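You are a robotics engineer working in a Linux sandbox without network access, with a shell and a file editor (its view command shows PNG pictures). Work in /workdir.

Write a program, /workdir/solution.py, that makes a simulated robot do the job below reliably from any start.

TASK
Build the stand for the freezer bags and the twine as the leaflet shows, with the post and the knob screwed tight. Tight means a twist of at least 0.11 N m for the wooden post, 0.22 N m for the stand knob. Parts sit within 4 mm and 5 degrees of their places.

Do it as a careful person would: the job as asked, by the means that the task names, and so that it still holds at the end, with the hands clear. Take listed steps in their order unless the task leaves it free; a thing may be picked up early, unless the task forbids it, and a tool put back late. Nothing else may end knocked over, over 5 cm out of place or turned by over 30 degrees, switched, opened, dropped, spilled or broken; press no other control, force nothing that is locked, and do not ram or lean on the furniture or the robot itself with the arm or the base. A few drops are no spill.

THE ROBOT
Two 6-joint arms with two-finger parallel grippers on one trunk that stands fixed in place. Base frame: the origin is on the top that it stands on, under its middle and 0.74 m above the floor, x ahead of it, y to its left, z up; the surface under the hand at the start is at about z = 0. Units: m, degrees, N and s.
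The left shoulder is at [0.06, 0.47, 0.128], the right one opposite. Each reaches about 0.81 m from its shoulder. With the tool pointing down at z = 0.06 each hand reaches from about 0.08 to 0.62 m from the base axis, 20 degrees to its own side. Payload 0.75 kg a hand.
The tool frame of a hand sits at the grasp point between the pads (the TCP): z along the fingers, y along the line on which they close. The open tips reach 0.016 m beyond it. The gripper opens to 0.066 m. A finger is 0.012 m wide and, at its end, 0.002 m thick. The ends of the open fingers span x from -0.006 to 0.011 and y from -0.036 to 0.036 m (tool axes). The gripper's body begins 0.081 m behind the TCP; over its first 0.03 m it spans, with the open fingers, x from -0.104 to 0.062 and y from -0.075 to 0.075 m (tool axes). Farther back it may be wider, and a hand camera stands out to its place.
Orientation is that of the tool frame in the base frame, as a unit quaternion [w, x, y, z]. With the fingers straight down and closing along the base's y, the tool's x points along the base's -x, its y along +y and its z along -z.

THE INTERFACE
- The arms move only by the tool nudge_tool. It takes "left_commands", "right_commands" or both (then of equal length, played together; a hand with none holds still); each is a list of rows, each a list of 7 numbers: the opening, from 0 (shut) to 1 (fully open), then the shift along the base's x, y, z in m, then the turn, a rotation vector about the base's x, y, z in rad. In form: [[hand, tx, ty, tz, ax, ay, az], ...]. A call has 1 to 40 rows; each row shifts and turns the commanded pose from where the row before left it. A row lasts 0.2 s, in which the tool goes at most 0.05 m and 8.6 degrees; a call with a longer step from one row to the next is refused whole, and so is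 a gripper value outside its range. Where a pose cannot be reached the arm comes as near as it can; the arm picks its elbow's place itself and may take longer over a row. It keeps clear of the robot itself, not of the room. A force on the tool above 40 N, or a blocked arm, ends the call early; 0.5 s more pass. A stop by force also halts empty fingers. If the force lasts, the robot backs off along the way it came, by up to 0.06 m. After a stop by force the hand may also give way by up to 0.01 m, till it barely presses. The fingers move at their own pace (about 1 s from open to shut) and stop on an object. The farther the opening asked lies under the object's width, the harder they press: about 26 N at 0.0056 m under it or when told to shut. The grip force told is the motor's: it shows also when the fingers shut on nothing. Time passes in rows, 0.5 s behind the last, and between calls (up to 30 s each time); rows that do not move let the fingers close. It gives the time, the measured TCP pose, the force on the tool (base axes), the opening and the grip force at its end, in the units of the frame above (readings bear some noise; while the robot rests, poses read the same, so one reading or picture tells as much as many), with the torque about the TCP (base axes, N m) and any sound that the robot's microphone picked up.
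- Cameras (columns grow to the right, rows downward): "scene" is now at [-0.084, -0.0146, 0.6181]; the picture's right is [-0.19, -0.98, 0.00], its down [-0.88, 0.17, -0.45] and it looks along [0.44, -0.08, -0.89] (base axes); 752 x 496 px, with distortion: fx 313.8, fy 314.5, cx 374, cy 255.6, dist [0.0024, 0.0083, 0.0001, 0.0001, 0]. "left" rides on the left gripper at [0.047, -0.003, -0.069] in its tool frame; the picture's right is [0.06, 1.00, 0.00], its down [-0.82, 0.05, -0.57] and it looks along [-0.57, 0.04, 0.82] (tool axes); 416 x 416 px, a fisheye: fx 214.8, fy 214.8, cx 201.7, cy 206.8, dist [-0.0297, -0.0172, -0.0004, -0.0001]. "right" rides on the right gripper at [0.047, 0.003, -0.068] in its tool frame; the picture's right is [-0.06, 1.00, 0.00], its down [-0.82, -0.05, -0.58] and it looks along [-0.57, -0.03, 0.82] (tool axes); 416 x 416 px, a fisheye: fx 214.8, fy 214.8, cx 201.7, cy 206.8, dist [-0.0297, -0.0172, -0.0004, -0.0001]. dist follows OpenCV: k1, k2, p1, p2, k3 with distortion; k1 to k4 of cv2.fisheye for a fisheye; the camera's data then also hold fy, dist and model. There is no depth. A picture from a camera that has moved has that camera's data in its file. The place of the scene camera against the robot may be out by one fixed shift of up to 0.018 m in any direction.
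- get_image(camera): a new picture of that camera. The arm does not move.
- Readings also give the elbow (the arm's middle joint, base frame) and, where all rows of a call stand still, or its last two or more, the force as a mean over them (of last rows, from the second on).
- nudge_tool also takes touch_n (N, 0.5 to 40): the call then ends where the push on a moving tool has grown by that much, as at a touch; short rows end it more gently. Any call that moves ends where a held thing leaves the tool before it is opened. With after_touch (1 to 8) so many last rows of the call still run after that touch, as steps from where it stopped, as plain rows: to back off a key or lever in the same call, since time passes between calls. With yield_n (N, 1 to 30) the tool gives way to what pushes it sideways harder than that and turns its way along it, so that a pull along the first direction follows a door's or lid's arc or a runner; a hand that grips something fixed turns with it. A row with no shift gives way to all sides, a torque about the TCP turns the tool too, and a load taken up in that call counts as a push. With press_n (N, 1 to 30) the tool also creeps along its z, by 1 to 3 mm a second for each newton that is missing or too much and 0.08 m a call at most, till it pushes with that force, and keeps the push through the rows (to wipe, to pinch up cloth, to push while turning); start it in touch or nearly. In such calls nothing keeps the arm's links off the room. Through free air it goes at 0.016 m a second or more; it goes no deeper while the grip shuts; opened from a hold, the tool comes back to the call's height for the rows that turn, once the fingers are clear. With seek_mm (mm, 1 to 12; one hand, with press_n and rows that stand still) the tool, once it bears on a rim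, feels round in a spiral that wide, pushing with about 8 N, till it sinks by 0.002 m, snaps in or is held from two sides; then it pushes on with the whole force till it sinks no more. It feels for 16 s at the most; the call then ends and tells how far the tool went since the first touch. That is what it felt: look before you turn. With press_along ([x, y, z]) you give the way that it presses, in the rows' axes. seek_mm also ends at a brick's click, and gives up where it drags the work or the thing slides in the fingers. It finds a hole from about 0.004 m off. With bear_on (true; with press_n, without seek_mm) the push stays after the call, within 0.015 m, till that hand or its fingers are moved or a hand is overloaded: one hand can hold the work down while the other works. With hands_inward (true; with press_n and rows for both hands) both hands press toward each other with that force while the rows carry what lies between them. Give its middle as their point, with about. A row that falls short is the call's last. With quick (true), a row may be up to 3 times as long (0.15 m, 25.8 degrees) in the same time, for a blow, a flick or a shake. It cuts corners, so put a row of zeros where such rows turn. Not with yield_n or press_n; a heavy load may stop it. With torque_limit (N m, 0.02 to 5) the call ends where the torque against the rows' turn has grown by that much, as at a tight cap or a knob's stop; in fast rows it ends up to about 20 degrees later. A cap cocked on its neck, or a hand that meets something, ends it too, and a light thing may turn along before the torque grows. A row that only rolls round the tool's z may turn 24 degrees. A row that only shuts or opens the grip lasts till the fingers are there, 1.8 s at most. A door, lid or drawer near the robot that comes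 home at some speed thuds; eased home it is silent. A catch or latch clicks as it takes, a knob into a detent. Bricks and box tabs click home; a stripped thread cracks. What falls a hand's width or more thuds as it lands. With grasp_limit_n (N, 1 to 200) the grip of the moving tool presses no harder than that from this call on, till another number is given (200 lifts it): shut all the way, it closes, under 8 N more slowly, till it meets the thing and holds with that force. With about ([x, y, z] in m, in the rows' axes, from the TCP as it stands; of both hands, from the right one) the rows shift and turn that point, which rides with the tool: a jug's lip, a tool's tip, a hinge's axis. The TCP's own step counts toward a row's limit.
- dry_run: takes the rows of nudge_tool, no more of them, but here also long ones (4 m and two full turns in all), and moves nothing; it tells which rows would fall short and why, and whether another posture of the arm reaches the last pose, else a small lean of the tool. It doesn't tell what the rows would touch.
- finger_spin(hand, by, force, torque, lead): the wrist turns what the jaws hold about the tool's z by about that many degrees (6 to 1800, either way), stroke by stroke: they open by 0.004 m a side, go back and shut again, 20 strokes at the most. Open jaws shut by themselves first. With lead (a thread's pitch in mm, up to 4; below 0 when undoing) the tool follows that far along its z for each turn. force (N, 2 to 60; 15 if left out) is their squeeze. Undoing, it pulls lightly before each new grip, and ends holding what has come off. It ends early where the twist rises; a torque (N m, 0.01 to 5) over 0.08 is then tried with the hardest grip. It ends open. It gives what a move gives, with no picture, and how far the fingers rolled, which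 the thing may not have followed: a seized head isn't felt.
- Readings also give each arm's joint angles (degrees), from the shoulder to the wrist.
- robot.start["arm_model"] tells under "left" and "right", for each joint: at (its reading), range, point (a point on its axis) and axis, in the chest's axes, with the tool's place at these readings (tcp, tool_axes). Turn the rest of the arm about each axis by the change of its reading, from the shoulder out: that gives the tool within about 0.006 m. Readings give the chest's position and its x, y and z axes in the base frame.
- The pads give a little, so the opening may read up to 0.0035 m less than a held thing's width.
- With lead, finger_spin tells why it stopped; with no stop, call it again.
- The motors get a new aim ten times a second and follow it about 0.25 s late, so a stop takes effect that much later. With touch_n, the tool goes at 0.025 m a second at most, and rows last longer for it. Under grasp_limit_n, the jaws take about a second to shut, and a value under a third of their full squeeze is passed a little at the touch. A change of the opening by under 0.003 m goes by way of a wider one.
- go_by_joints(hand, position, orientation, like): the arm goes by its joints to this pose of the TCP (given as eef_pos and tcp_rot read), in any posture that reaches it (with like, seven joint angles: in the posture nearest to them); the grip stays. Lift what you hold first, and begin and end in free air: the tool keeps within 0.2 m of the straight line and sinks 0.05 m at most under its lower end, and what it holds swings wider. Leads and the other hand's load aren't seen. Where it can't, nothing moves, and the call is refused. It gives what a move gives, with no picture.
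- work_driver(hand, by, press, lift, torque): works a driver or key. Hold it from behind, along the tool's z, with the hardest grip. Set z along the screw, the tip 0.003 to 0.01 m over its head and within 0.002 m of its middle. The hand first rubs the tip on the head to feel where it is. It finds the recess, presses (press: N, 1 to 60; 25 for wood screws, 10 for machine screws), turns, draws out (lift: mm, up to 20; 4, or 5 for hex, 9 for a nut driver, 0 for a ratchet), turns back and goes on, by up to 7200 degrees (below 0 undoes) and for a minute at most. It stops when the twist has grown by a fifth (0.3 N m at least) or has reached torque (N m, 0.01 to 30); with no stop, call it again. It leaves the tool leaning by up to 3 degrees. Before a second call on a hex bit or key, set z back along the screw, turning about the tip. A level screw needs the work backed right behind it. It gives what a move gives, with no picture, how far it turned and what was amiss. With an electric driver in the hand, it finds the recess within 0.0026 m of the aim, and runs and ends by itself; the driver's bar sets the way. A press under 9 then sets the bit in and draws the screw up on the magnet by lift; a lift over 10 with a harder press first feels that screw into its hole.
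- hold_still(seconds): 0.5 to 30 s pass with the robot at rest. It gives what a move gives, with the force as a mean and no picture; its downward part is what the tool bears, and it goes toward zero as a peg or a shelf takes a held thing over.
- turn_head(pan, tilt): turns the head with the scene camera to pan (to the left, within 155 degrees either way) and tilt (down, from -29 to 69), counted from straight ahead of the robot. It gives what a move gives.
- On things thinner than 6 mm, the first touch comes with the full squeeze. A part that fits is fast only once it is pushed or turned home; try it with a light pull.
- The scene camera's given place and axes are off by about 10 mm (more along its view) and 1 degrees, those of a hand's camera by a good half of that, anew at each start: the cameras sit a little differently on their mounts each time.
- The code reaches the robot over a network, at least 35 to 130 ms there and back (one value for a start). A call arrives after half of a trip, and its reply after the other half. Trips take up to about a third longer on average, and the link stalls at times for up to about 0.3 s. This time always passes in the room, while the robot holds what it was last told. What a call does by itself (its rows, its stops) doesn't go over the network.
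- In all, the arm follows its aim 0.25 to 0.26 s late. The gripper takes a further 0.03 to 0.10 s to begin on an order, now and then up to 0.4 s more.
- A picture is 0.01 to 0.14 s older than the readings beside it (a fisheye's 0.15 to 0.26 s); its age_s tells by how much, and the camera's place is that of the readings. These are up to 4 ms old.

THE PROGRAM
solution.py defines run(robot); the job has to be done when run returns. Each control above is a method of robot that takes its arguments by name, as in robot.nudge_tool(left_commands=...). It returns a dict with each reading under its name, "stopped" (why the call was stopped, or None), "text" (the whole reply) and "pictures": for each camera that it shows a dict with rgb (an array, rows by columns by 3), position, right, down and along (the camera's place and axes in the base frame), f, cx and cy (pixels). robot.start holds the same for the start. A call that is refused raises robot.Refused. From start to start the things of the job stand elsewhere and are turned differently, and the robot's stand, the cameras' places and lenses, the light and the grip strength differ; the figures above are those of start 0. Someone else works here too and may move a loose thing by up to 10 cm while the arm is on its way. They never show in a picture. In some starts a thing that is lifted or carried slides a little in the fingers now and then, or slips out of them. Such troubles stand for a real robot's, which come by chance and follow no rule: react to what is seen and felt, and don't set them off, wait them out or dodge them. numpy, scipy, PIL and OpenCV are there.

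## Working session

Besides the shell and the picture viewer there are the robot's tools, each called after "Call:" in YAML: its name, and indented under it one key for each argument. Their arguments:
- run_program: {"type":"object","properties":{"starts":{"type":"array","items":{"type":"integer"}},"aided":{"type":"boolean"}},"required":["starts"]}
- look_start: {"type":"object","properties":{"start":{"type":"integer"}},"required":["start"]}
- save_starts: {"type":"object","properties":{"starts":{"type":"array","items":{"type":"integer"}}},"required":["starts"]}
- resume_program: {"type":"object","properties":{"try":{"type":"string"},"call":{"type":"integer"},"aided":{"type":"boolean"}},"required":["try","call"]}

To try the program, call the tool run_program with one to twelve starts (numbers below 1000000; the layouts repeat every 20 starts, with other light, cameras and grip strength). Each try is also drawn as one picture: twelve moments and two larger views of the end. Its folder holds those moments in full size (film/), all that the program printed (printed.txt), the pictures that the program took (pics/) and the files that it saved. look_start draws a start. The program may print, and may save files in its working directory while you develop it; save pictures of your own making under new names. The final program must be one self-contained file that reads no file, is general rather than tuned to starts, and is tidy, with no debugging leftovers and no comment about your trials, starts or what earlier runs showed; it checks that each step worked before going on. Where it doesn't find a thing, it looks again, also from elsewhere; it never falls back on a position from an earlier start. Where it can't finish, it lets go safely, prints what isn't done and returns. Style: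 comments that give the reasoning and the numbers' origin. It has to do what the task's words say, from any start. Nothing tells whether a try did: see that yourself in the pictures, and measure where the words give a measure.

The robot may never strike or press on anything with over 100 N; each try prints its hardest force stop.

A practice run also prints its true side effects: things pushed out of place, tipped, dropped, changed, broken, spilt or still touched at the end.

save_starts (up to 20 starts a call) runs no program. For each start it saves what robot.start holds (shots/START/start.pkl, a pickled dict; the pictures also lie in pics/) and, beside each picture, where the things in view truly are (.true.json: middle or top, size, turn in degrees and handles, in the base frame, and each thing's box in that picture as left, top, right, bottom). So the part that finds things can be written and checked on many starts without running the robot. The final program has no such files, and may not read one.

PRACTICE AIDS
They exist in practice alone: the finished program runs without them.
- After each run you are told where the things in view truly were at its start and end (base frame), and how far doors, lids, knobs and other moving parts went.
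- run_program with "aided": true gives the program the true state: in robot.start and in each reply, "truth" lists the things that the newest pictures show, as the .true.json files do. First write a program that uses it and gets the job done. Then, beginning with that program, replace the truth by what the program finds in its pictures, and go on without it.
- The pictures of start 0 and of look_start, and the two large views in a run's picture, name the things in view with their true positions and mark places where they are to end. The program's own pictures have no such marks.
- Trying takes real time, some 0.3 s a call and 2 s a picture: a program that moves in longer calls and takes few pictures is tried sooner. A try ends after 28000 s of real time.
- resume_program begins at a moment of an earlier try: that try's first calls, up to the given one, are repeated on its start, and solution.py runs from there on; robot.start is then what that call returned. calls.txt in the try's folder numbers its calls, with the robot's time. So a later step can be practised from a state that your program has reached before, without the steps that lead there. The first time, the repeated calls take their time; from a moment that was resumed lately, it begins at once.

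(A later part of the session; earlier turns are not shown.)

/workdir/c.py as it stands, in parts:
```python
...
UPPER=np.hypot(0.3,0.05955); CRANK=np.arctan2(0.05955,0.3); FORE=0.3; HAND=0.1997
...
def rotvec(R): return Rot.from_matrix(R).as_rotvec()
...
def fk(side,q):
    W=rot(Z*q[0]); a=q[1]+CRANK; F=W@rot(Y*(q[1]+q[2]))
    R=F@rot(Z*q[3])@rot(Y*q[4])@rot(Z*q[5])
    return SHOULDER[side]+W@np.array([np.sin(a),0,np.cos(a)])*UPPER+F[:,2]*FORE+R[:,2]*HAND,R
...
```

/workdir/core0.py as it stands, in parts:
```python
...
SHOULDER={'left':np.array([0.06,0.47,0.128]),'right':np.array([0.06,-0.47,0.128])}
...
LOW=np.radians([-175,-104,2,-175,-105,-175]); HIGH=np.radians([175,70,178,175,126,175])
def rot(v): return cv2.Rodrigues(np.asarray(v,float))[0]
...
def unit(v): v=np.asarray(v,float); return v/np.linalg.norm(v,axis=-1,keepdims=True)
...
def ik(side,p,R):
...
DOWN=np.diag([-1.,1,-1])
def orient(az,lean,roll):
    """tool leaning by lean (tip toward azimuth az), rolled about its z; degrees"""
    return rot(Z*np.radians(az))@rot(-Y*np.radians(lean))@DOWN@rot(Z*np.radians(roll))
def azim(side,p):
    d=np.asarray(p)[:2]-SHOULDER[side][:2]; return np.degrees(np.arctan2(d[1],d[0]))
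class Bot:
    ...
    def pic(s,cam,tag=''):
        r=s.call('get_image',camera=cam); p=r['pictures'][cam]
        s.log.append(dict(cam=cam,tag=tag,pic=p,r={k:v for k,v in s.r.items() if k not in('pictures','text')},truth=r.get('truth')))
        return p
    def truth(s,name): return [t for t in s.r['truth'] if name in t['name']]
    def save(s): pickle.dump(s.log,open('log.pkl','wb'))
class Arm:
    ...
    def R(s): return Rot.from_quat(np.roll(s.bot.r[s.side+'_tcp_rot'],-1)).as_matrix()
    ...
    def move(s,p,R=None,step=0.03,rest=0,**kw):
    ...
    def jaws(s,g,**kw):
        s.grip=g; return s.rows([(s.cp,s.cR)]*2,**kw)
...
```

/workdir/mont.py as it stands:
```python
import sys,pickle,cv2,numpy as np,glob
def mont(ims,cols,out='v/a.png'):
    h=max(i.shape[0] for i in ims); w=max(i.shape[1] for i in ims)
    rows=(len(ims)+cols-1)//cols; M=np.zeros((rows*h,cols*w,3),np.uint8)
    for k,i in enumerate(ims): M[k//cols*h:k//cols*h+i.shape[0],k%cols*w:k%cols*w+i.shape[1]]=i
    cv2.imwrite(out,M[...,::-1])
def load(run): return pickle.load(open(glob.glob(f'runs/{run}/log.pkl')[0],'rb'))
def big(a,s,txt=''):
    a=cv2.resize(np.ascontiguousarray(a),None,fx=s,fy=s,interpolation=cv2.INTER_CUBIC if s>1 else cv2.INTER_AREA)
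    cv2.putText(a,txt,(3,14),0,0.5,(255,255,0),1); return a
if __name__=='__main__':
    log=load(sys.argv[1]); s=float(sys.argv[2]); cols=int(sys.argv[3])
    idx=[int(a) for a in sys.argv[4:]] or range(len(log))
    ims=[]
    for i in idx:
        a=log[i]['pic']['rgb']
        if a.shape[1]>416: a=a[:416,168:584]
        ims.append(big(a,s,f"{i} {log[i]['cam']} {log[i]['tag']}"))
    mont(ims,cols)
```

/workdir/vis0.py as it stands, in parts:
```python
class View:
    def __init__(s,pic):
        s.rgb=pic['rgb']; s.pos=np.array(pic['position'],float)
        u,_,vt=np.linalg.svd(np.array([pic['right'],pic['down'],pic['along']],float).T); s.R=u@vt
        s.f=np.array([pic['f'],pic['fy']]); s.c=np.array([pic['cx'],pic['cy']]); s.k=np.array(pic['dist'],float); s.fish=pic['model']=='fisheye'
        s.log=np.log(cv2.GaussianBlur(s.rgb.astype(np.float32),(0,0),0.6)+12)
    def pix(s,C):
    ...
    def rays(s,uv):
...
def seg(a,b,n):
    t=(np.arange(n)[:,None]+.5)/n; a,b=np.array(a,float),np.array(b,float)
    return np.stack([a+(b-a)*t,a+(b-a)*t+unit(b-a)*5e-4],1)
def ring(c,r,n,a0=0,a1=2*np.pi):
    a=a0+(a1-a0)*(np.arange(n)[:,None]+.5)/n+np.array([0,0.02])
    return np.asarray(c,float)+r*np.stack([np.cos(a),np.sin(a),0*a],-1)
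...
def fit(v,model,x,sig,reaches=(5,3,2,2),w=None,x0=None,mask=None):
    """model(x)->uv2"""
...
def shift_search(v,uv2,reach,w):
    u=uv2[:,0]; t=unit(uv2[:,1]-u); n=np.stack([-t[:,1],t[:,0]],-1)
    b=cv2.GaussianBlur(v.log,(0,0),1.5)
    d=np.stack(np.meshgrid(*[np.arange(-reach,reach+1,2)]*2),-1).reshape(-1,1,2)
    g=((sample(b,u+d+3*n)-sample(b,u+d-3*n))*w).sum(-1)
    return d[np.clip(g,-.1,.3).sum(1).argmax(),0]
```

```bash
cd /workdir; grep -v '^right\|^chest\|^head\|elbow' runs/006*/out.txt
```

```text
arrive       5.3 [-2.5  2.7 -0.8] [-0.2 -0.3  0.7 -0.   0.4 -0.4] [-2.4  9.5 -4.7]
hold         6.9 [-2.4  2.6 -0.8] [-0.2 -0.3  0.6 -0.   0.5 -0.3] [-3.   9.  -3.6]
hold         8.4 [-2.4  2.5 -0.7] [-0.2 -0.2  0.5 -0.   0.5 -0.4] [-2.7  7.4 -3.6]
hold         10.0 [-2.4  2.4 -0.7] [-0.2 -0.2  0.4 -0.   0.6 -0.4] [-1.7  7.5 -3.1]
zero rows    11.1 [-2.4  2.3 -0.7] [-0.2 -0.1  0.4 -0.   0.6 -0.4] [-0.7  6.8 -3. ]
zero rows    12.3 [-2.4  2.3 -0.8] [-0.2 -0.1  0.4 -0.   0.6 -0.4] [-1.1  5.1 -2.8]
down         13.4 [ -1.1   0.3 -12.3] [-0.   1.7 -0.5 -0.3  0.9 -0.2] [  2.6 -10.6   1.9]
hold         14.9 [ -1.2   0.4 -12.3] [-0.   1.7 -0.4 -0.3  0.9 -0.2] [  2.2 -10.1   1.3]
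hold         16.5 [ -1.2   0.5 -12. ] [-0.   1.6 -0.3 -0.2  0.8 -0.2] [ 2.4 -9.   1.2]
hold         18.0 [ -1.2   0.6 -11.8] [-0.   1.5 -0.3 -0.2  0.8 -0.2] [ 2.5 -9.   0.7]
zero rows    19.2 [ -1.4   0.7 -11.5] [-0.1  1.5 -0.3 -0.2  0.8 -0.2] [ 3.  -8.3  0.8]
zero rows    20.3 [ -1.4   0.7 -11.3] [-0.1  1.5 -0.3 -0.2  0.8 -0.2] [ 3.  -8.1  1.1]
roll 20      21.5 [ -1.4   1.  -12.7] [-0.   1.5 -0.  -0.3  0.6 -0. ] [ 3.5 -9.2  0.7]
hold         23.0 [ -1.5   1.1 -12.5] [-0.   1.4 -0.  -0.3  0.6  0. ] [ 2.6 -8.8  0.9]
roll 40      24.2 [ -1.5   1.2 -12.3] [-0.   1.4 -0.  -0.3  0.7 -0.1] [ 2.7 -9.6  1.7]
hold         25.7 [ -1.4   1.3 -11.9] [-0.1  1.3  0.  -0.1  0.6 -0.2] [ 1.8 -8.2  1.2]
roll 60      26.9 [ -0.9   2.1 -11.1] [ 0.1  1.3 -0.1 -0.4  0.9 -0. ] [ 1.3 -2.1 -1. ]
hold         28.4 [ -0.8   2.  -10.7] [ 0.1  1.3 -0.1 -0.2  0.9 -0. ] [ 0.9 -2.5 -2. ]
roll 40      29.7 [ -1.2   1.3 -10. ] [ 0.   1.3 -0.3 -0.3  0.9  0.5] [ 0.1 -1.  -1.8]
hold         31.2 [-1.2  1.6 -9.6] [ 0.1  1.2 -0.2 -0.3  0.9  0.5] [-1.7  0.5 -2.1]
roll 20      32.4 [-1.1  1.5 -9.4] [ 0.1  1.3 -0.4 -0.3  1.1  0.5] [-0.4 -0.5 -1.2]
hold         33.9 [-1.   1.5 -9.1] [ 0.1  1.2 -0.3 -0.3  1.   0.4] [ 1.5 -1.8 -0.5]
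roll 0       35.1 [-1.1  1.9 -8.9] [ 0.1  1.2 -0.4 -0.3  1.2  0.5] [-1.1  1.9 -2.3]
hold         36.6 [-1.2  2.  -8.3] [ 0.1  1.2 -0.4 -0.3  1.2  0.3] [-0.6  1.9 -2.2]
[0. 0. 1.]   37.4 [-1.2  1.4 -6.8] [ 0.   1.1 -0.5 -0.3  1.2  0.3] [-1.6  3.8 -2.2]
[0. 0. 1.]   38.2 [-1.2  1.6 -6.1] [ 0.1  0.9 -0.3 -0.3  1.   0.3] [-2.1  3.4 -1.9]
[-0. -0. -1.] 39.0 [-0.8  0.5 -5.1] [ 0.   1.  -0.7 -0.3  1.1  0.3] [ 1.5 -6.3  2. ]
[-0. -0. -1.] 39.7 [-0.5  0.3 -5.4] [ 0.1  1.1 -0.8 -0.3  1.1  0.3] [ 2.  -7.3  1.2]
[1. 0. 0.]   40.5 [-0.9  2.  -3.4] [ 0.1  0.4  0.  -0.3  0.6  0.3] [-1.4  7.4 -2.6]
[1. 0. 0.]   41.2 [-1.5  2.7 -1.1] [ 0.  -0.1  0.4 -0.3  0.5  0.3] [-3.2  8.6 -2.6]
[-2. -0. -0.] 42.0 [ -0.1   0.5 -11.6] [ 0.1  1.7 -0.6 -0.3  0.9  0.7] [  1.9 -10.1   1.1]
[0. 2. 0.]   42.8 [ -1.9  -0.7 -11.8] [-0.1  1.8 -0.7 -0.2  1.   0.1] [ 3.6 -9.7  0. ]
[-0. -2. -0.] 43.6 [-0.1  3.7 -2.2] [ 0.2 -0.1  0.6 -0.3  0.5  0.5] [-2.5  7.8 -2.5]
dither 0.003 45.9 [-0.2  3.2 -1.7] [ 0.2  0.1  0.1 -0.3  0.8  0.4] [-1.1  5.7 -3.1]
dither 0.006 48.3 [-0.9  2.6 -1.8] [ 0.1  0.   0.3 -0.2  0.5  0.3] [-1.8  5.3 -1.9]
dither 0.006 50.6 [-1.   2.6 -2.6] [ 0.1  0.3  0.1 -0.2  0.8  0.3] [-0.3  2.7  0.3]
corr         51.4 [-1.6  3.1 -1.1] [ 0.  -0.1  0.4 -0.2  0.6  0.4] [-1.6  7.8 -2.5]
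    err [-0.8  1.   1. ]
corr         52.1 [-1.8  2.1 -1.9] [-0.1  0.1  0.2 -0.2  0.6  0.3] [-3.4  8.2 -2.8]
    err [-0.4 -0.8 -0.6]
corr         52.9 [-2.2  1.3 -2.4] [-0.1  0.3  0.  -0.2  0.6  0.3] [-0.2  1.   1.4]
    err [-0.4 -0.9 -0.6]
corr         53.6 [-2.4  0.7 -2.8] [-0.2  0.4 -0.1 -0.2  0.6  0.2] [-0.4  3.4 -1.3]
    err [-0.3 -0.8 -0.6]
corr         54.4 [-2.6  0.1 -3.3] [-0.2  0.5 -0.3 -0.2  0.6  0. ] [-0.7 -1.2  0.3]
    err [-0.3 -0.8 -0.6]
corr         55.1 [-2.8  0.1 -4.4] [-0.2  0.6 -0.2 -0.2  0.6  0. ] [ 1.9 -5.6  0.9]
    err [-0.2 -0.1 -1.2]
corr         55.9 [-3.1  0.7 -5.3] [-0.3  0.6 -0.  -0.1  0.6  0.1] [-0.7  4.3 -2.2]
    err [-0.4  0.5 -1.1]
corr         56.6 [-2.6  1.5 -6.3] [-0.2  0.5  0.3 -0.2  0.4  0.1] [-1.3  1.9 -1.2]
    err [ 0.4  0.9 -1.3]
hold         60.2 [-2.7  1.6 -5.7] [-0.2  0.5  0.3 -0.2  0.5  0.1] [-0.8  3.5 -1.9]
hold         63.7 [-2.6  1.5 -5.3] [-0.2  0.5  0.3 -0.1  0.5  0.1] [-0.5  3.2 -2. ]
hold         67.3 [-2.1  1.3 -4.9] [-0.1  0.5  0.  -0.1  0.6  0.1] [-1.3  1.8 -0.6]
t: 69.0
left_eef_pos: [0.2094, -0.0105, 0.1603]
left_tcp_rot: [-0.01, 0.596, 0.803, 0.005]
left_force: [-1.1, 3.3, -1.8]
left_mean force: [-0.65, 1.65, -0.76]
left_wrist_torque: [-0.11, -0.08, 0.03]
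left_grip_width: 0.0
left_gripper_force: 19.6
left_joint angles: [72.7, 31.6, 0.0, 57.0, 0.2, 92.8, -0.6]
left joints allow a turn about the tool's z of: [170.0, -170.0]
above        70.4 [ -2.3   2.7 -12.1] [-0.   1.6 -0.2 -0.3  0.8  0.4] [ 2.5 -7.8 -0.1]
   stopped: stopped in row 11 (left hand): the force on the tool changed by as much as was asked; the commanded pose now lies on the row's line, as far along as the tool got
t: 73.2
left_eef_pos: [0.2068, 0.0196, 0.0415]
left_tcp_rot: [-0.004, 0.597, 0.802, 0.001]
left_force: [1.2, -4.5, 2.0]
left_wrist_torque: [0.03, 0.04, 0.02]
left_grip_width: 0.0
left_gripper_force: 20.4
left_joint angles: [71.9, 29.5, 0.0, 83.8, 0.2, 67.2, -1.5]
left joints allow a turn about the tool's z of: [170.0, -170.0]
stopped in row 11 (left hand): the force on the tool changed by as much as was asked; the commanded pose now lies on the row's line, as far along as the tool got [0.2068 0.0196 0.0415]
zero rows    74.4 [-0.6  1.6  0. ] [-0.  -0.   0.1 -0.   0.4 -0. ] [-0.1  2.4 -0.4]
zero rows    75.5 [-0.6  1.6  0. ] [-0.  -0.   0.   0.1  0.5 -0.1] [-0.5  1.7 -1.6]
push         76.3 [-0.5  1.5  2. ] [-0.  -0.1 -0.2  0.1  0.8 -0.1] [ 1.4 -2.6  0.8]
[0.2063 0.0211 0.0415]
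push         77.0 [-0.4  1.1  3.8] [-0.1 -0.4 -0.2  0.1  0.7 -0.1] [ 0.7 -2.7  6.5]
[0.2064 0.0207 0.0413]
push         77.8 [-0.4  1.1  5.8] [-0.1 -0.5 -0.3  0.1  1.1 -0.1] [ 0.1 -1.1 10.8]
[0.2064 0.0207 0.0413]
push         78.5 [-0.3  0.4  7.9] [-0.1 -0.7 -0.5  0.1  1.2 -0.1] [-0.2  0.8 12. ]
[0.2065 0.02   0.0414]
push         79.3 [-0.1 -0.1  9.9] [-0.  -0.8 -0.6  0.1  1.4 -0.1] [-0.8  2.3 13.5]
[0.2067 0.0195 0.0414]
push         80.0 [ 0.1 -0.7 11.8] [-0.1 -1.  -0.7  0.1  1.4 -0.1] [-1.3  2.6 14.8]
[0.2069 0.0189 0.0413]
push         80.8 [ 0.1 -0.7 13.7] [-0.  -1.3 -0.6  0.1  1.4 -0.1] [-0.5  2.9 17.7]
[0.2069 0.0189 0.0412]
push         81.6 [ 0.1 -0.6 15.7] [-0.  -1.5 -0.7  0.1  1.7 -0.1] [-1.6  5.2 19.8]
[0.2069 0.019  0.0412]
up           82.3 [ 0.1 -0.6 12.7] [-0.  -1.3 -0.4  0.1  1.  -0.1] [-0.7  1.1 16. ]
[0.2069 0.019  0.0412]
up           83.1 [ 0.1 -0.6  9.8] [-0.  -1.1 -0.2  0.1  0.6 -0.1] [-0.3  1.3 10.2]
[0.2069 0.019  0.0413]
up           83.8 [ 0.1 -0.6  6.8] [-0.  -0.8  0.   0.1  0.1 -0.1] [-0.4  0.8  5.5]
[0.2069 0.019  0.0413]
up           84.6 [-0.2  1.   3.9] [-0.  -0.6  0.3  0.   0.1 -0. ] [-0.1  0.8  1.8]
[0.2066 0.0206 0.0414]
up           85.3 [-0.9  2.9  1. ] [-0.  -0.4  0.5  0.1  0.2 -0. ] [-1.5  4.4 -0.7]
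[0.2059 0.0225 0.0415]
up           86.1 [-1.3  3.8 -1.4] [-0.1 -0.1  0.5  0.1  0.4 -0.1] [-1.8  4.4 -1.4]
[0.2055 0.0234 0.0421]
up           86.8 [-1.2  3.6 -2.1] [-0.   0.   0.4  0.1  0.5 -0.1] [-1.6  2.7 -1.8]
[0.2056 0.0232 0.0444]
up           87.6 [-1.2  3.6 -3.6] [-0.   0.3  0.3  0.1  0.5 -0.1] [-1.6  3.6 -2.2]
[0.2056 0.0232 0.0459]
up           88.4 [-1.3  3.5 -5. ] [-0.1  0.5  0.3  0.1  0.5 -0.1] [-0.3  1.4 -1.4]
[0.2055 0.0231 0.0475]
up           89.1 [-1.4  4.  -7.1] [-0.   0.7  0.3  0.1  0.5  0. ] [-0.6  1.2 -3.4]
[0.2054 0.0236 0.0484]
up           89.9 [-1.9  4.5 -9.5] [-0.1  0.8  0.5  0.1  0.2 -0. ] [ 1.7  0.4 -3.9]
[0.2049 0.0241 0.049 ]
up           90.6 [ -2.1   5.2 -11.4] [-0.1  1.   0.7  0.1  0.2 -0.1] [ 1.1 -0.9 -3.4]
[0.2047 0.0248 0.0501]
```

```bash
cd /workdir
cat > e.py <<'EOF'
import sys
def run(robot):
    sys.stdout=open('out.txt','w')
    b=Bot(robot); L,R=b.left,b.right; L.cR=R.cR=DOWN
    rng=np.random.default_rng(int(b.r['left_eef_pos'][0]*1e4))
    try:
        B=np.array(b.truth('marble')[0]['centre'])*[1,1,0]
        R.move([0.3,-0.42,0.28])
        for A,home in ((L,[0.25,0.42,0.28]),(R,[0.3,-0.4,0.28])):
            az=azim(A.side,B); d=B-SHOULDER[A.side]*[1,1,0]; r=np.linalg.norm(d)
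            C=B-d/r*max(0,r-0.51)
            A.move(C+Z*0.23,orient(az,0,0))
            for roll in [-160,-120,-80,-40,0,40,80,120,160]:
                A.move(C+Z*.17,orient(az,0,roll),rest=3); b.pic(A.side,f'roll {roll}')
                if roll==0:
                    for g in (.75,.5,.25,0.05):
                        A.jaws(g); b.pic(A.side,f'open {g}')
                    A.jaws(1)
            A.move(C+Z*0.23,orient(az,0,0))
            n=0
            while n<18:
                p=B+[rng.uniform(-.1,.12),rng.uniform(-.05,.3)*(1 if A is L else -1),rng.uniform(.23,.3)]
                Q=rot(np.radians([*rng.normal(0,15,2),0]))@orient(azim(A.side,p),rng.uniform(0,30),rng.uniform(-170,170))
                q=ik(A.side,p,Q)
                if q is None or p[0]>.34 or p[0]<.17 or q[2]<.6 or q[4]<.5 or (q<LOW+.1).any() or (q>HIGH-.1).any() or abs(q[3])>.8 or (p-.2*Q[:,2])[0]<.16: continue
                v=unit(B-(p+Q@[.047,0,-.068]))@Q
                if v@unit([-.1,0,1])<.96: continue
                A.move(p,Q,rest=3); b.pic(A.side,'rand'); n+=1
            A.move(home,DOWN)
    finally: b.save(); sys.stdout.flush()
EOF
cat core0.py e.py > solution.py
```

```text
(no output)
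```

Call:
run_program:
  starts: [0,3,8,10,12,16]
  aided: true

```text
start 0: the program ran to its end; ended at 235 s after 133 calls; force stops 0; side effects: none; picture: runs/007_start0/film.png
truly, at the start (base frame, m): marble base middle [0.208, -0.012, 0.02], turned -177.0 degrees; pointed rod middle [0.341, 0.272, 0.093], turned -80.0 degrees; pointed rod middle [0.351, 0.219, 0.093], turned -80.0 degrees; freezer bag roll middle [0.209, -0.163, 0.065], turned -21.0 degrees; twine spool middle [0.383, -0.13, 0.05], turned -17.0 degrees; wooden yoke middle [0.273, -0.363, 0.021], turned -96.0 degrees; wooden post middle [0.362, 0.16, 0.085], turned 100.0 degrees; stand knob middle [0.438, -0.03, 0.012], turned 102.0 degrees; post tray middle [0.312, 0.208, 0.017], turned -80.0 degrees; bag stand leaflet middle [0.591, -0.084, 0.133], turned -91.0 degrees; refill tray middle [0.322, -0.368, 0.01], turned -96.0 degrees
truly, at the end (base frame, m): marble base middle [0.208, -0.012, 0.02], turned -177.0 degrees; pointed rod middle [0.341, 0.272, 0.093], turned -80.0 degrees; pointed rod middle [0.351, 0.219, 0.093], turned -80.0 degrees; freezer bag roll middle [0.209, -0.163, 0.065], turned -21.0 degrees; twine spool middle [0.383, -0.13, 0.05], turned -17.0 degrees; wooden yoke middle [0.273, -0.363, 0.021], turned -96.0 degrees; wooden post middle [0.362, 0.16, 0.085], turned 100.0 degrees; stand knob middle [0.438, -0.03, 0.012], turned 102.0 degrees; refill tray middle [0.322, -0.368, 0.01], turned -96.0 degrees; post tray middle [0.312, 0.208, 0.017], turned -80.0 degrees

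start 3: the program ran to its end; ended at 240 s after 133 calls; force stops 0; side effects: none; picture: runs/007_start3/film.png
truly, at the start (base frame, m): marble base middle [0.267, 0.013, 0.02], turned -67.0 degrees; pointed rod middle [0.338, 0.4, 0.093], turned -76.0 degrees; pointed rod middle [0.352, 0.347, 0.093], turned -76.0 degrees; freezer bag roll middle [0.418, -0.075, 0.065], turned -156.0 degrees; twine spool middle [0.109, -0.29, 0.05], turned -11.0 degrees; wooden yoke middle [0.284, -0.284, 0.021], turned -93.0 degrees; wooden post middle [0.366, 0.289, 0.085], turned 104.0 degrees; stand knob middle [0.425, 0.104, 0.012], turned 61.0 degrees; post tray middle [0.314, 0.334, 0.017], turned -76.0 degrees; bag stand leaflet middle [0.575, 0.018, 0.133], turned -89.0 degrees; refill tray middle [0.334, -0.286, 0.01], turned -93.0 degrees
truly, at the end (base frame, m): marble base middle [0.267, 0.013, 0.02], turned -67.0 degrees; pointed rod middle [0.338, 0.4, 0.093], turned -76.0 degrees; pointed rod middle [0.352, 0.347, 0.093], turned -76.0 degrees; freezer bag roll middle [0.418, -0.075, 0.065], turned -156.0 degrees; twine spool middle [0.109, -0.29, 0.05], turned -11.0 degrees; wooden yoke middle [0.284, -0.284, 0.021], turned -93.0 degrees; wooden post middle [0.366, 0.289, 0.085], turned 104.0 degrees; stand knob middle [0.425, 0.104, 0.012], turned 61.0 degrees; post tray middle [0.314, 0.334, 0.017], turned -76.0 degrees; refill tray middle [0.334, -0.286, 0.01], turned -93.0 degrees; blue dish cloth middle [0.24, -0.698, 0.019], its own corners [[0.335, -0.759, 0.004], [0.288, -0.667, 0.002], [0.203, -0.607, 0.001], [0.198, -0.808, 0.002]], 26% lying open

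start 8: the program ran to its end; ended at 250 s after 133 calls; force stops 0; side effects: none; picture: runs/007_start8/film.png
truly, at the start (base frame, m): marble base middle [0.201, 0.042, 0.02], turned -59.0 degrees; pointed rod middle [0.345, 0.363, 0.093], turned -90.0 degrees; pointed rod middle [0.345, 0.309, 0.093], turned -90.0 degrees; freezer bag roll middle [0.356, -0.381, 0.065], turned -29.0 degrees; twine spool middle [0.419, -0.066, 0.05], turned -98.0 degrees; wooden yoke middle [0.273, -0.234, 0.021], turned -86.0 degrees; wooden post middle [0.345, 0.249, 0.085], turned 90.0 degrees; stand knob middle [0.442, 0.276, 0.012], turned -13.0 degrees; refill tray middle [0.323, -0.231, 0.01], turned -86.0 degrees; post tray middle [0.305, 0.305, 0.017], turned -90.0 degrees; bag stand leaflet middle [0.594, -0.007, 0.133], turned -91.0 degrees
truly, at the end (base frame, m): marble base middle [0.201, 0.042, 0.02], turned -59.0 degrees; pointed rod middle [0.345, 0.363, 0.093], turned -90.0 degrees; pointed rod middle [0.345, 0.309, 0.093], turned -90.0 degrees; freezer bag roll middle [0.356, -0.381, 0.065], turned -29.0 degrees; twine spool middle [0.419, -0.066, 0.05], turned -98.0 degrees; wooden yoke middle [0.273, -0.234, 0.021], turned -86.0 degrees; wooden post middle [0.345, 0.249, 0.085], turned 90.0 degrees; stand knob middle [0.442, 0.276, 0.012], turned -13.0 degrees; post tray middle [0.305, 0.305, 0.017], turned -90.0 degrees; refill tray middle [0.323, -0.231, 0.01], turned -86.0 degrees; blue dish cloth middle [0.24, -0.698, 0.019], its own corners [[0.335, -0.759, 0.004], [0.288, -0.666, 0.002], [0.203, -0.607, 0.001], [0.199, -0.808, 0.002]], 26% lying open

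start 10: the program ran to its end; ended at 243 s after 133 calls; force stops 0; side effects: none; picture: runs/007_start10/film.png
truly, at the start (base frame, m): marble base middle [0.164, 0.023, 0.02], turned 80.0 degrees; pointed rod middle [0.392, 0.382, 0.093], turned -85.0 degrees; pointed rod middle [0.397, 0.328, 0.093], turned -85.0 degrees; freezer bag roll middle [0.178, -0.16, 0.065], turned -168.0 degrees; twine spool middle [0.282, -0.438, 0.05], turned -81.0 degrees; wooden yoke middle [0.255, -0.245, 0.021], turned -90.0 degrees; wooden post middle [0.402, 0.268, 0.085], turned 95.0 degrees; stand knob middle [0.201, 0.293, 0.012], turned -87.0 degrees; bag stand leaflet middle [0.548, -0.029, 0.133], turned -99.0 degrees; refill tray middle [0.305, -0.245, 0.01], turned -90.0 degrees; post tray middle [0.357, 0.32, 0.017], turned -85.0 degrees
truly, at the end (base frame, m): marble base middle [0.164, 0.023, 0.02], turned 80.0 degrees; pointed rod middle [0.392, 0.382, 0.093], turned -85.0 degrees; pointed rod middle [0.397, 0.328, 0.093], turned -85.0 degrees; freezer bag roll middle [0.178, -0.16, 0.065], turned -168.0 degrees; twine spool middle [0.282, -0.438, 0.05], turned -81.0 degrees; wooden yoke middle [0.255, -0.245, 0.021], turned -90.0 degrees; wooden post middle [0.402, 0.268, 0.085], turned 95.0 degrees; stand knob middle [0.201, 0.293, 0.012], turned -87.0 degrees; post tray middle [0.357, 0.32, 0.017], turned -85.0 degrees; refill tray middle [0.305, -0.245, 0.01], turned -90.0 degrees; blue dish cloth middle [0.24, -0.698, 0.019], its own corners [[0.335, -0.759, 0.004], [0.288, -0.667, 0.002], [0.203, -0.607, 0.001], [0.198, -0.808, 0.002]], 26% lying open

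start 12: the program ran to its end; ended at 267 s after 134 calls; force stops 0; side effects: none; picture: runs/007_start12/film.png
truly, at the start (base frame, m): marble base middle [0.221, 0.044, 0.02], turned 15.0 degrees; pointed rod middle [0.395, 0.3, 0.093], turned -126.0 degrees; pointed rod middle [0.363, 0.257, 0.093], turned -126.0 degrees; freezer bag roll middle [0.392, 0.072, 0.065], turned 23.0 degrees; twine spool middle [0.381, -0.158, 0.05], turned -38.0 degrees; wooden yoke middle [0.273, -0.338, 0.021], turned -72.0 degrees; wooden post middle [0.328, 0.208, 0.085], turned 54.0 degrees; stand knob middle [0.253, 0.259, 0.016], turned 157.0 degrees; post tray middle [0.329, 0.277, 0.017], turned -126.0 degrees; bag stand leaflet middle [0.594, 0.06, 0.133], turned -89.0 degrees; refill tray middle [0.321, -0.322, 0.01], turned -72.0 degrees
truly, at the end (base frame, m): marble base middle [0.221, 0.044, 0.02], turned 15.0 degrees; pointed rod middle [0.395, 0.3, 0.093], turned -126.0 degrees; pointed rod middle [0.363, 0.257, 0.093], turned -126.0 degrees; freezer bag roll middle [0.392, 0.072, 0.065], turned 23.0 degrees; twine spool middle [0.381, -0.158, 0.05], turned -38.0 degrees; wooden yoke middle [0.273, -0.338, 0.021], turned -72.0 degrees; wooden post middle [0.328, 0.208, 0.085], turned 54.0 degrees; stand knob middle [0.253, 0.259, 0.016], turned 157.0 degrees; refill tray middle [0.321, -0.322, 0.01], turned -72.0 degrees; post tray middle [0.329, 0.277, 0.017], turned -126.0 degrees; blue dish cloth middle [0.24, -0.748, 0.019], its own corners [[0.335, -0.809, 0.004], [0.288, -0.716, 0.002], [0.203, -0.657, 0.001], [0.199, -0.858, 0.002]], 26% lying open

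start 16: the program ran to its end; ended at 254 s after 134 calls; force stops 0; side effects: none; picture: runs/007_start16/film.png
truly, at the start (base frame, m): marble base middle [0.231, -0.021, 0.02], turned -144.0 degrees; pointed rod middle [0.323, 0.29, 0.093], turned -86.0 degrees; pointed rod middle [0.327, 0.237, 0.093], turned -86.0 degrees; freezer bag roll middle [0.281, -0.203, 0.07], turned -102.0 degrees; twine spool middle [0.373, -0.226, 0.05], turned -39.0 degrees; wooden yoke middle [0.206, -0.289, 0.021], turned -84.0 degrees; wooden post middle [0.332, 0.177, 0.085], turned 94.0 degrees; stand knob middle [0.326, 0.398, 0.012], turned -45.0 degrees; bag stand leaflet middle [0.532, -0.108, 0.133], turned -92.0 degrees; post tray middle [0.288, 0.23, 0.017], turned -86.0 degrees; refill tray middle [0.255, -0.284, 0.01], turned -84.0 degrees
truly, at the end (base frame, m): marble base middle [0.231, -0.021, 0.02], turned -144.0 degrees; pointed rod middle [0.323, 0.29, 0.093], turned -86.0 degrees; pointed rod middle [0.327, 0.237, 0.093], turned -86.0 degrees; freezer bag roll middle [0.281, -0.203, 0.07], turned -102.0 degrees; twine spool middle [0.373, -0.226, 0.05], turned -39.0 degrees; wooden yoke middle [0.206, -0.289, 0.021], turned -84.0 degrees; wooden post middle [0.332, 0.177, 0.085], turned 94.0 degrees; stand knob middle [0.326, 0.398, 0.012], turned -45.0 degrees; refill tray middle [0.255, -0.284, 0.01], turned -84.0 degrees; post tray middle [0.288, 0.23, 0.017], turned -86.0 degrees; bag stand leaflet middle [0.532, -0.108, 0.133], turned -92.0 degrees; blue dish cloth middle [0.19, -0.748, 0.019], its own corners [[0.285, -0.809, 0.004], [0.238, -0.716, 0.002], [0.153, -0.657, 0.001], [0.149, -0.858, 0.002]], 26%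 lying open
```

```bash
cd /workdir; cat runs/007*/out.txt | cut -c1-200
```

```text
(no output)
```

```bash
cd /workdir; cat > t2.py <<'EOF'
from c import *; from mont import *
P=pickle.load(open('v/poses.pkl','rb')); ims=[]
for run in ['005_start0','005_start19']:
  log=load(run)
  for i in (16,17):
    a=log[i]['pic']['rgb']
    ims.append(big(a[140:240,150:270],5))
ims.append(big(load('005_start0')[17]['pic']['rgb'][100:200,240:360],5))
ims.append(big(load('005_start0')[36]['pic']['rgb'][20:120,250:370],5))
mont(ims,3)
EOF
python3 t2.py
```

```text
(no output)
```

View /workdir/v/a.png

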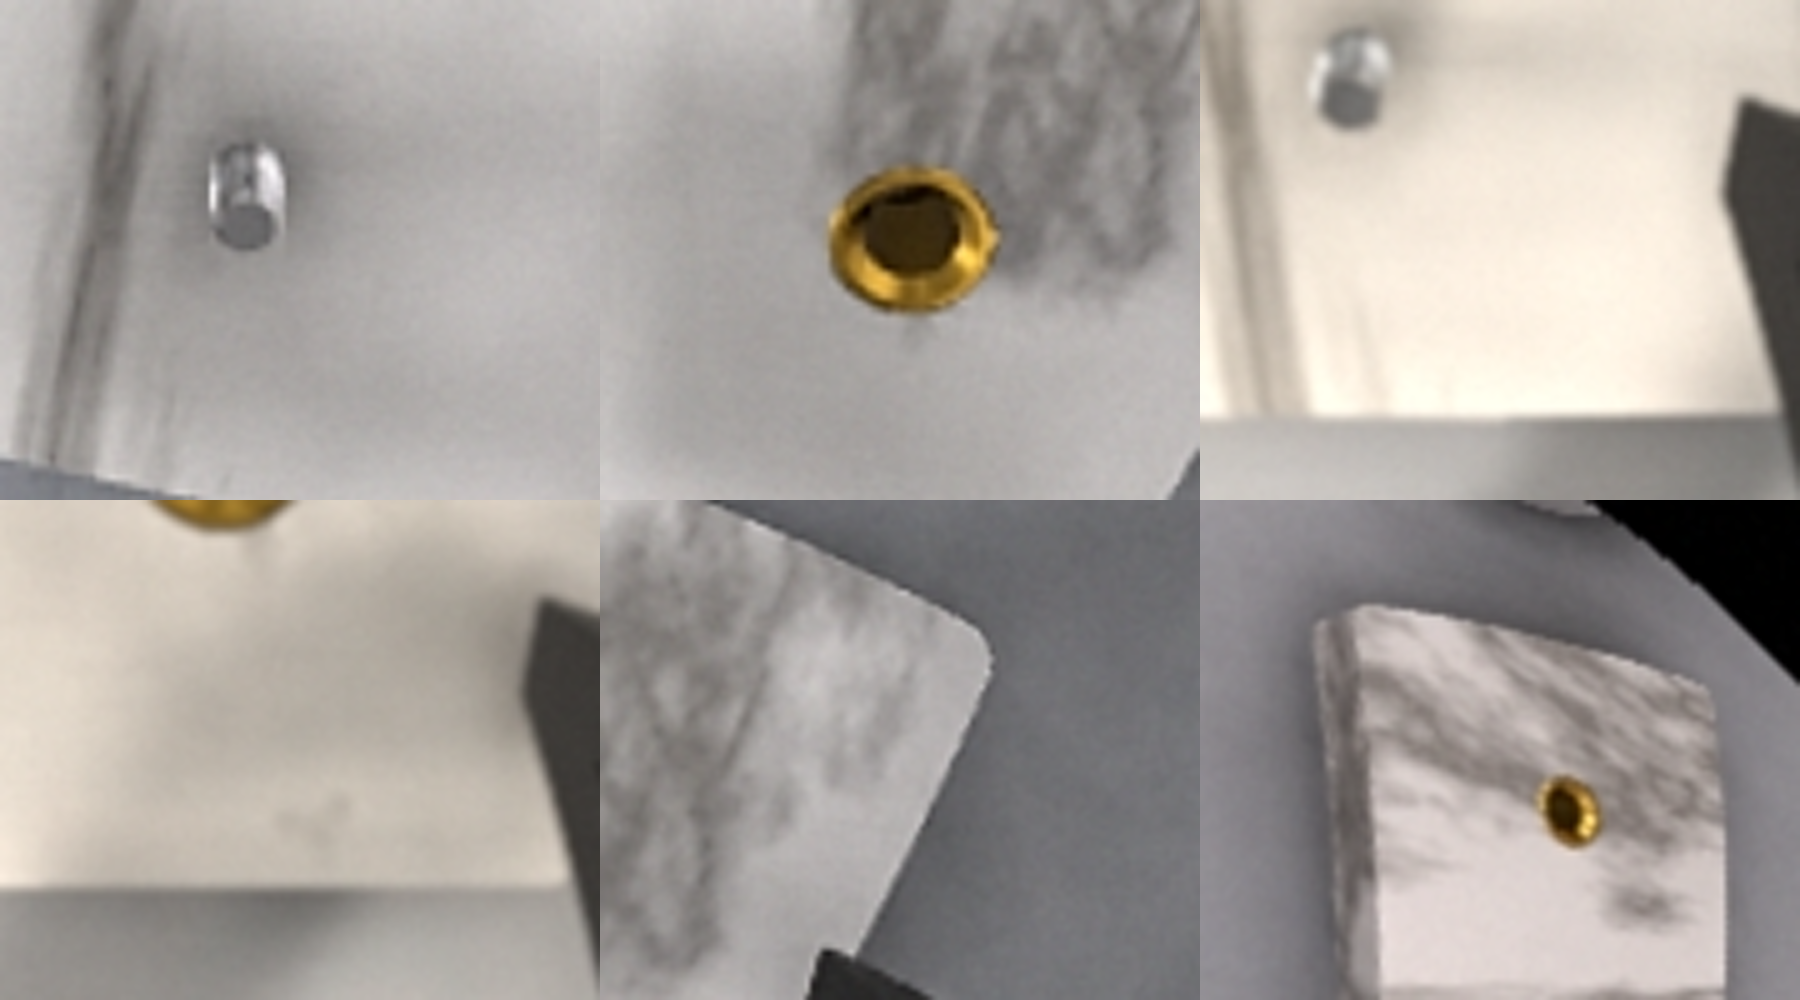

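```bash
cd /workdir; sed -i 's|s.log=np.log(cv2.GaussianBlur(s.rgb.astype(np.float32),(0,0),0.6)+12)|s.log=cv2.GaussianBlur(s.rgb.astype(np.float32),(0,0),0.6)/128|' vis0.py; cat core0.py vis0.py > c.py
cat > t1.py <<'EOF'
from c import *; from mont import *
sg=np.array([[1,1],[-1,1],[-1,-1],[1,-1]]); N=np.array([X,Y,-X,-Y])
def geom(g):
    c=sg*[.108,.052]
    return np.concatenate([seg([*c[k-1],z],[*c[k],z],[20,40][k%2])[1:-1] for z in (.028,g[2]) for k in range(4)]+[ring([x*(.064+g[0]),0,.028],.009+g[1],16) for x in(-1,1)])
nn=np.concatenate([[N[k]]*[18,38][k%2] for k in range(4)])
out={}; G=[]
for run in ['005_start0','005_start19']+[f'007_start{i}' for i in (0,3,8,10,12,16)]:
  log=load(run)
  B=[t for t in log[0]['truth'] if 'marble' in t['name']][0]
  Rb=rot(Z*np.radians(B['yaw'])); pb=np.array(B['centre'])*[1,1,0]
  for i in range(len(log)):
    if log[i]['tag'] in('post close','rod close','roll','spool','yoke') or 'open' in log[i]['tag']: continue
    v=View(log[i]['pic'])
    dark=cv2.dilate(cv2.morphologyEx((v.rgb.max(2)<85).astype(np.uint8),cv2.MORPH_OPEN,np.ones((7,7))),np.ones((7,7))).astype(np.float32)
    dark[:140]=0
    vis=((((v.pos-pb)@Rb-geom([0,0,0])[112:224,0])*nn).sum(1)>0.04)
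    W=-np.array([unit([1,1,1])]*224+[[0,0,-1]]*32); W[112:224]*=vis[:,None]
    model=lambda x:v.pix((geom(x[6:])@Rb.T+pb-v.pos-x[:3])@rot(x[3:6])@v.R)
    x=np.zeros(9); uv=model(x); d=shift_search(v,uv,36,W); m=uv[:,0].mean(0)
    x[3:6]=np.cross(v.rays(m+d),v.rays(m))
    x,e,ok,sd,q,n=fit(v,model,x,[.02]*3+[.1]*3+[1e-5]*3,(8,5,3,2),W,mask=dark)
    y,_,_,sy,_,_=fit(v,model,x,[.02]*3+[.1]*3+[.002]*3,(2,),W,mask=dark); G.append([*y[6:],*sy[6:]])
    r=log[i]['r'];h=log[i]['cam'];R=Rot.from_quat(np.roll(r[h+'_tcp_rot'],-1)).as_matrix(); p=np.array(r[h+'_eef_pos'])
    good=(ok>.5)&(abs(e)<.7)
    out[run,i]=dict(h=h,p=p,R=R,cp=v.pos+x[:3],cR=rot(x[3:6])@v.R,sd=sd,n=good.sum(),tag=log[i]['tag'],P=(geom([0,0,0])@Rb.T+pb)[good,0],q=q[good],nn=n[good],np=v.pos,nR=v.R)
pickle.dump(out,open('v/poses.pkl','wb'))
G=np.array(G)*1e3; print(np.median(G[:,:2],0),np.percentile(G[G[:,5]<.8,2],[25,50,75]),np.percentile([o['n'] for o in out.values()],[1,5,10,50]))
EOF
time python3 t1.py
cat > t3.py <<'EOF'
from c import *; from mont import *
from scipy.optimize import least_squares
D=pickle.load(open('v/poses.pkl','rb'))
v=View(load('005_start0')[0]['pic'])
MOUNT={}
for h in('left','right'):
    o=[o for o in D.values() if o['h']==h]
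    MOUNT[h]=(np.mean([(a['np']-a['p'])@a['R'] for a in o],0),Rot.from_matrix([a['R'].T@a['nR'] for a in o]).mean().as_matrix())
def frames(q):
    W=rot(Z*q[0]); a=q[1]+CRANK; F=W@rot(Y*(q[1]+q[2])); G=F@rot(Z*q[3]); H=G@rot(Y*q[4]); R=H@rot(Z*q[5])
    e=W@np.array([np.sin(a),0,np.cos(a)])*UPPER; w=e+F[:,2]*FORE
    return [Z,W[:,1],W[:,1],F[:,2],G[:,1],R[:,2]],[0*e,0*e,e,w,w,w],R
def grav(q,cx):
    ax,pt,R=frames(q); e,w=pt[2],pt[3]
    M=[(1,.8,e*.7),(2,.75,(e+w)/2+(w-e)*.1),(5,.8,w+R@[cx,0,.08])]
    return np.array([sum(ax[j]@np.cross(c-pt[j],-9.81*m*Z) for k,m,c in M if k>=j) for j in range(6)])
groups={}
for (run,i),o in D.items():
    if o['n']<90: continue
    o['j']=ik(o['h'],o['p'],o['R'])
    f=lambda x:(v.pix((o['P']-o['cp']-x[:3])@rot(x[3:])@o['cR'])*o['nn']).sum(1)
    J=np.stack([(f(d*1e-6)-f(d*0))/1e-6 for d in np.eye(6)],1)/.4
    C=np.linalg.inv(J.T@J)+np.diag([.0004]*3+[.002]*3)**2
    o['L']=np.linalg.cholesky(np.linalg.inv(C)).T
    o['g0']=grav(o['j'],0); o['g1']=grav(o['j'],1)-o['g0']
    groups.setdefault((run[4:],o['h']),[]).append(o)
def pred(o,x,g):
    t=o['g0']+g[0]*o['g1']
    dq=x[:6]+np.r_[0,g[1:6]]*t+np.r_[0,0,0,g[6:9]]*np.tanh(t/g[9])
    p,R=fk(o['h'],o['j']+dq); mp,mR=MOUNT[o['h']]
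    return p+x[6:9]+R@(mp+x[9:12]),R@rot(x[12:15])@mR
S=np.array([.04]*6+[.02]*3+[.007]*3+[.012]*3)
def res(os,x,g,raw=False):
    r=[]
    for o in os:
        p,R=pred(o,x,g); e=np.r_[p-o['cp'],cv2.Rodrigues(R@o['cR'].T)[0][:,0]]; r.append(e if raw else o['L']@e)
    return np.array(r) if raw else np.r_[np.concatenate(r),x/S]
if __name__=='__main__':
  print(MOUNT['left'][0],rotvec(MOUNT['left'][1]),MOUNT['right'][0],rotvec(MOUNT['right'][1]))
  for free in (0,1):
    g=np.array([-.02,0,0,0,0,0,0,0,0,.05]); g[6:9]=.002*free
    xs={k:np.zeros(15) for k in groups}; SG=np.array([.01]*9+[.02])*(1 if free else 1e-6)
    for it in range(3+5*free):
        n=10+15*len(xs); H=np.zeros((n,n)); b=np.zeros(n); H[:10,:10]=np.diag(1/SG**2); chi=0;m=0
        for a,(k,os) in enumerate(groups.items()):
            z=np.r_[g,xs[k]]; f=lambda z:res(os,z[10:],z[:10]); r=f(z)
            J=np.stack([(f(z+d*1e-5)-r)/1e-5 for d in np.eye(25)],1); w=1/(1+(r/3)**2); w[-15:]=1
            ix=np.r_[:10,10+15*a:25+15*a]; H[np.ix_(ix,ix)]+=J.T@(J*w[:,None]); b[ix]-=J.T@(w*r); chi+=(w*r*r).sum(); m+=len(r)
        d=np.linalg.solve(H,b); g=g+d[:10]; g[9]=max(g[9],.005)
        for a,k in enumerate(groups): xs[k]=xs[k]+d[10+15*a:25+15*a]
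    print('chi',chi/m,'g',g)
  for k,os in groups.items():
    x=xs[k]; r=res(os,x,g,True)
    print(k,len(os),np.degrees(x[:6]).round(1),(x[6:12]*1e3).round(1),np.degrees(x[12:]).round(1),'rms',(np.median(abs(r[:,:3]),0)*1.5e3).round(1),np.degrees(1.5*np.median(abs(r[:,3:]),0)).round(2))
  pickle.dump((xs,g),open('v/cal.pkl','wb'))
EOF
time python3 t3.py
```

```text
[ 0.1972 -0.3646] [3.4668 3.959  4.3385] [ 92.82 104.   111.   125.  ]
[ 0.0471 -0.0028 -0.068 ] [-0.4899 -0.4618  1.4603] [ 0.047   0.0028 -0.0677] [-0.4691 -0.498   1.575 ]
chi 1.3961864238327186 g [-0.02 -0.    0.    0.    0.    0.   -0.    0.    0.    0.05]
chi 1.1620149700133646 g [-0.0179 -0.0001 -0.0008  0.0148  0.0085  0.0177 -0.0015 -0.0001 -0.0008  0.0909]
('start0', 'left') 45 [-0.5  0.   0.1  2.5  1.  -0.2] [ 1.1 -2.9  2.5  5.6 -4.3  3.3] [0.3 0.  0. ] rms [1.2 0.9 0.3] [0.21 0.28 0.13]
('start0', 'right') 43 [-0.4 -0.5  0.   3.5 -0.5 -1.2] [ 4.4 -4.1  1.9 -1.2  0.2 -0. ] [-0.1  0.6 -0.1] rms [1.5 1.4 0.5] [0.43 0.32 0.16]
('start19', 'left') 16 [-0.3  0.3  0.1  2.4  0.6 -0.7] [-2.4 -3.2  0.2 -5.8  8.4 -3.9] [-0.   0.2 -0.1] rms [0.8 1.1 0.3] [0.3  0.15 0.08]
('start19', 'right') 16 [ 0.8  0.2 -0.1 -1.4  1.7 -1.2] [ 8.1  0.2  2.7  3.5  3.1 -2.8] [-0.6  0.4 -0.1] rms [0.5 0.9 0.3] [0.3  0.1  0.08]
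('start3', 'left') 27 [ 0.3 -0.2 -0.2 -0.2  2.6 -1.6] [ 5.  -0.4  0.6 -4.9  1.5 -4.7] [ 0.2 -0.1 -0.2] rms [1.3 1.2 0.5] [0.32 0.3  0.08]
('start3', 'right') 27 [-0.8  0.9 -0.   2.9 -2.6 -0.4] [-7.3 -3.1  8.2 -0.8  9.9  3.8] [-0.2 -0.2 -0.1] rms [2.7 2.5 1. ] [0.45 0.66 0.14]
('start8', 'left') 27 [-0.8  0.   0.2  4.8 -1.  -4.6] [-8.9 -6.3  2.4  0.7  2.3  7.5] [ 0.2 -0.4 -0.4] rms [1.9 1.7 0.8] [0.33 0.41 0.11]
('start8', 'right') 27 [ 1.3  0.4  0.4 -1.6 -1.2  0.1] [ 4.5  0.   4.5 -4.2  1.6  5. ] [-0.1 -0.2 -0. ] rms [2.1 1.2 0.6] [0.46 0.36 0.1 ]
('start10', 'left') 27 [-1.9 -0.  -0.2  5.3 -2.6  0.9] [-9.4 -1.9  1.8 -5.8 -0.4  4.1] [ 0.3 -0.3  0.1] rms [1.8 1.1 0.8] [0.23 0.47 0.1 ]
('start10', 'right') 27 [-0.8  0.6 -0.3  1.7  0.2 -0.1] [-2.4 -2.5  5.7 -2.7 -2.5  7.5] [-0.6 -0.3  0. ] rms [3.7 2.  2.1] [0.49 0.86 0.09]
('start12', 'left') 27 [0.5 0.3 0.1 0.1 0.2 0.1] [-2.5 -0.3  4.7 -4.6 -2.8  2.4] [-0.1 -0.3  0. ] rms [1.3 1.3 0.5] [0.3  0.27 0.07]
('start12', 'right') 27 [ 0.3  0.4  0.1  1.8 -1.9 -0.6] [ 0.5 -3.8  8.9  3.3 -1.1 -5.7] [-0.4 -1.2 -0. ] rms [2.6 3.8 1.5] [1.03 0.37 0.18]
('start16', 'left') 27 [0.3 1.2 0.3 0.3 0.5 1.9] [-0.1 -0.8  9.7 -5.8  1.   8.5] [-0.1  0.2  0.2] rms [1.  2.2 3.4] [0.72 0.35 0.13]
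('start16', 'right') 27 [-0.7  0.6 -0.1  0.2 -0.7  1.4] [-7.6  0.2  7.7  0.8  5.7  4. ] [-0.  -0.5  0.1] rms [1.7 2.3 1.8] [0.63 0.32 0.15]
real	0m50.944s
user	0m54.000s
sys	0m1.345s

real	0m18.686s
user	0m18.718s
sys	0m0.084s
```

```bash
cd /workdir; cat > t4.py <<'EOF'
from t3 import *
xs,g=pickle.load(open('v/cal.pkl','rb'))
x=xs['start0','right']; mp,mR=MOUNT['right']
v.pos=mp+x[9:12]; v.R=rot(x[12:15])@mR
Lp=[(127,175),(131,193),(96,352),(15,232),(86,236),(48,277),(14,281),(11,295),(48,330),(80,365),(77,388),(68,364),(45,350),(82,354),(114,209)]
Rp=[(276,165),(274,186),(322,345),(395,210),(329,231),(362,263),(398,265),(402,281),(370,317),(337,358),(341,380),(349,357),(371,341),(335,346),(291,199)]
for n,a,b in zip('ABCDEFGHIJK12MN',Lp,Rp):
    o=[]
    for u,y in((a,-.033),(b,.033)):
        d=v.rays(np.array(u,float)); o.append((v.pos+d*(y-v.pos[1])/d[1])*1e3)
    print(n,o[0].round(1),o[1].round(1))
EOF
python3 t4.py; python3 mont.py 007_start0 1 4 5 6 7 8
```

```text
A [  7.6 -33.   16.4] [ 9.5 33.  14.2]
B [ -1.7 -33.   15.9] [-0.6 33.  13.7]
C [-15.5 -33.  -54.1] [-11.1  33.  -55. ]
D [ 28.5 -33.  -47.7] [ 30.8  33.  -49.4]
E [  9.4 -33.  -26.7] [ 12.8  33.  -33.1]
F [ 14.7 -33.  -46.9] [ 16.9  33.  -47.9]
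G [ 22.6 -33.  -55. ] [ 24.6  33.  -55.8]
H [ 21.8 -33.  -57.9] [ 23.7  33.  -58.6]
I [  8.3 -33.  -57.8] [ 12.3  33.  -58.5]
J [ -8.1 -33.  -61.5] [ -4.6  33.  -61.9]
K [ -8.5 -33.  -69.7] [ -4.7  33.  -69.1]
1 [ -2.5 -33.  -63.2] [  0.9  33.  -63.7]
2 [  7.4 -33.  -63.2] [ 10.3  33.  -63.5]
M [ -8.  -33.  -57.7] [ -4.2  33.  -58.2]
N [  3.5 -33.   -4.6] [ 5.2 33.  -6.4]
```

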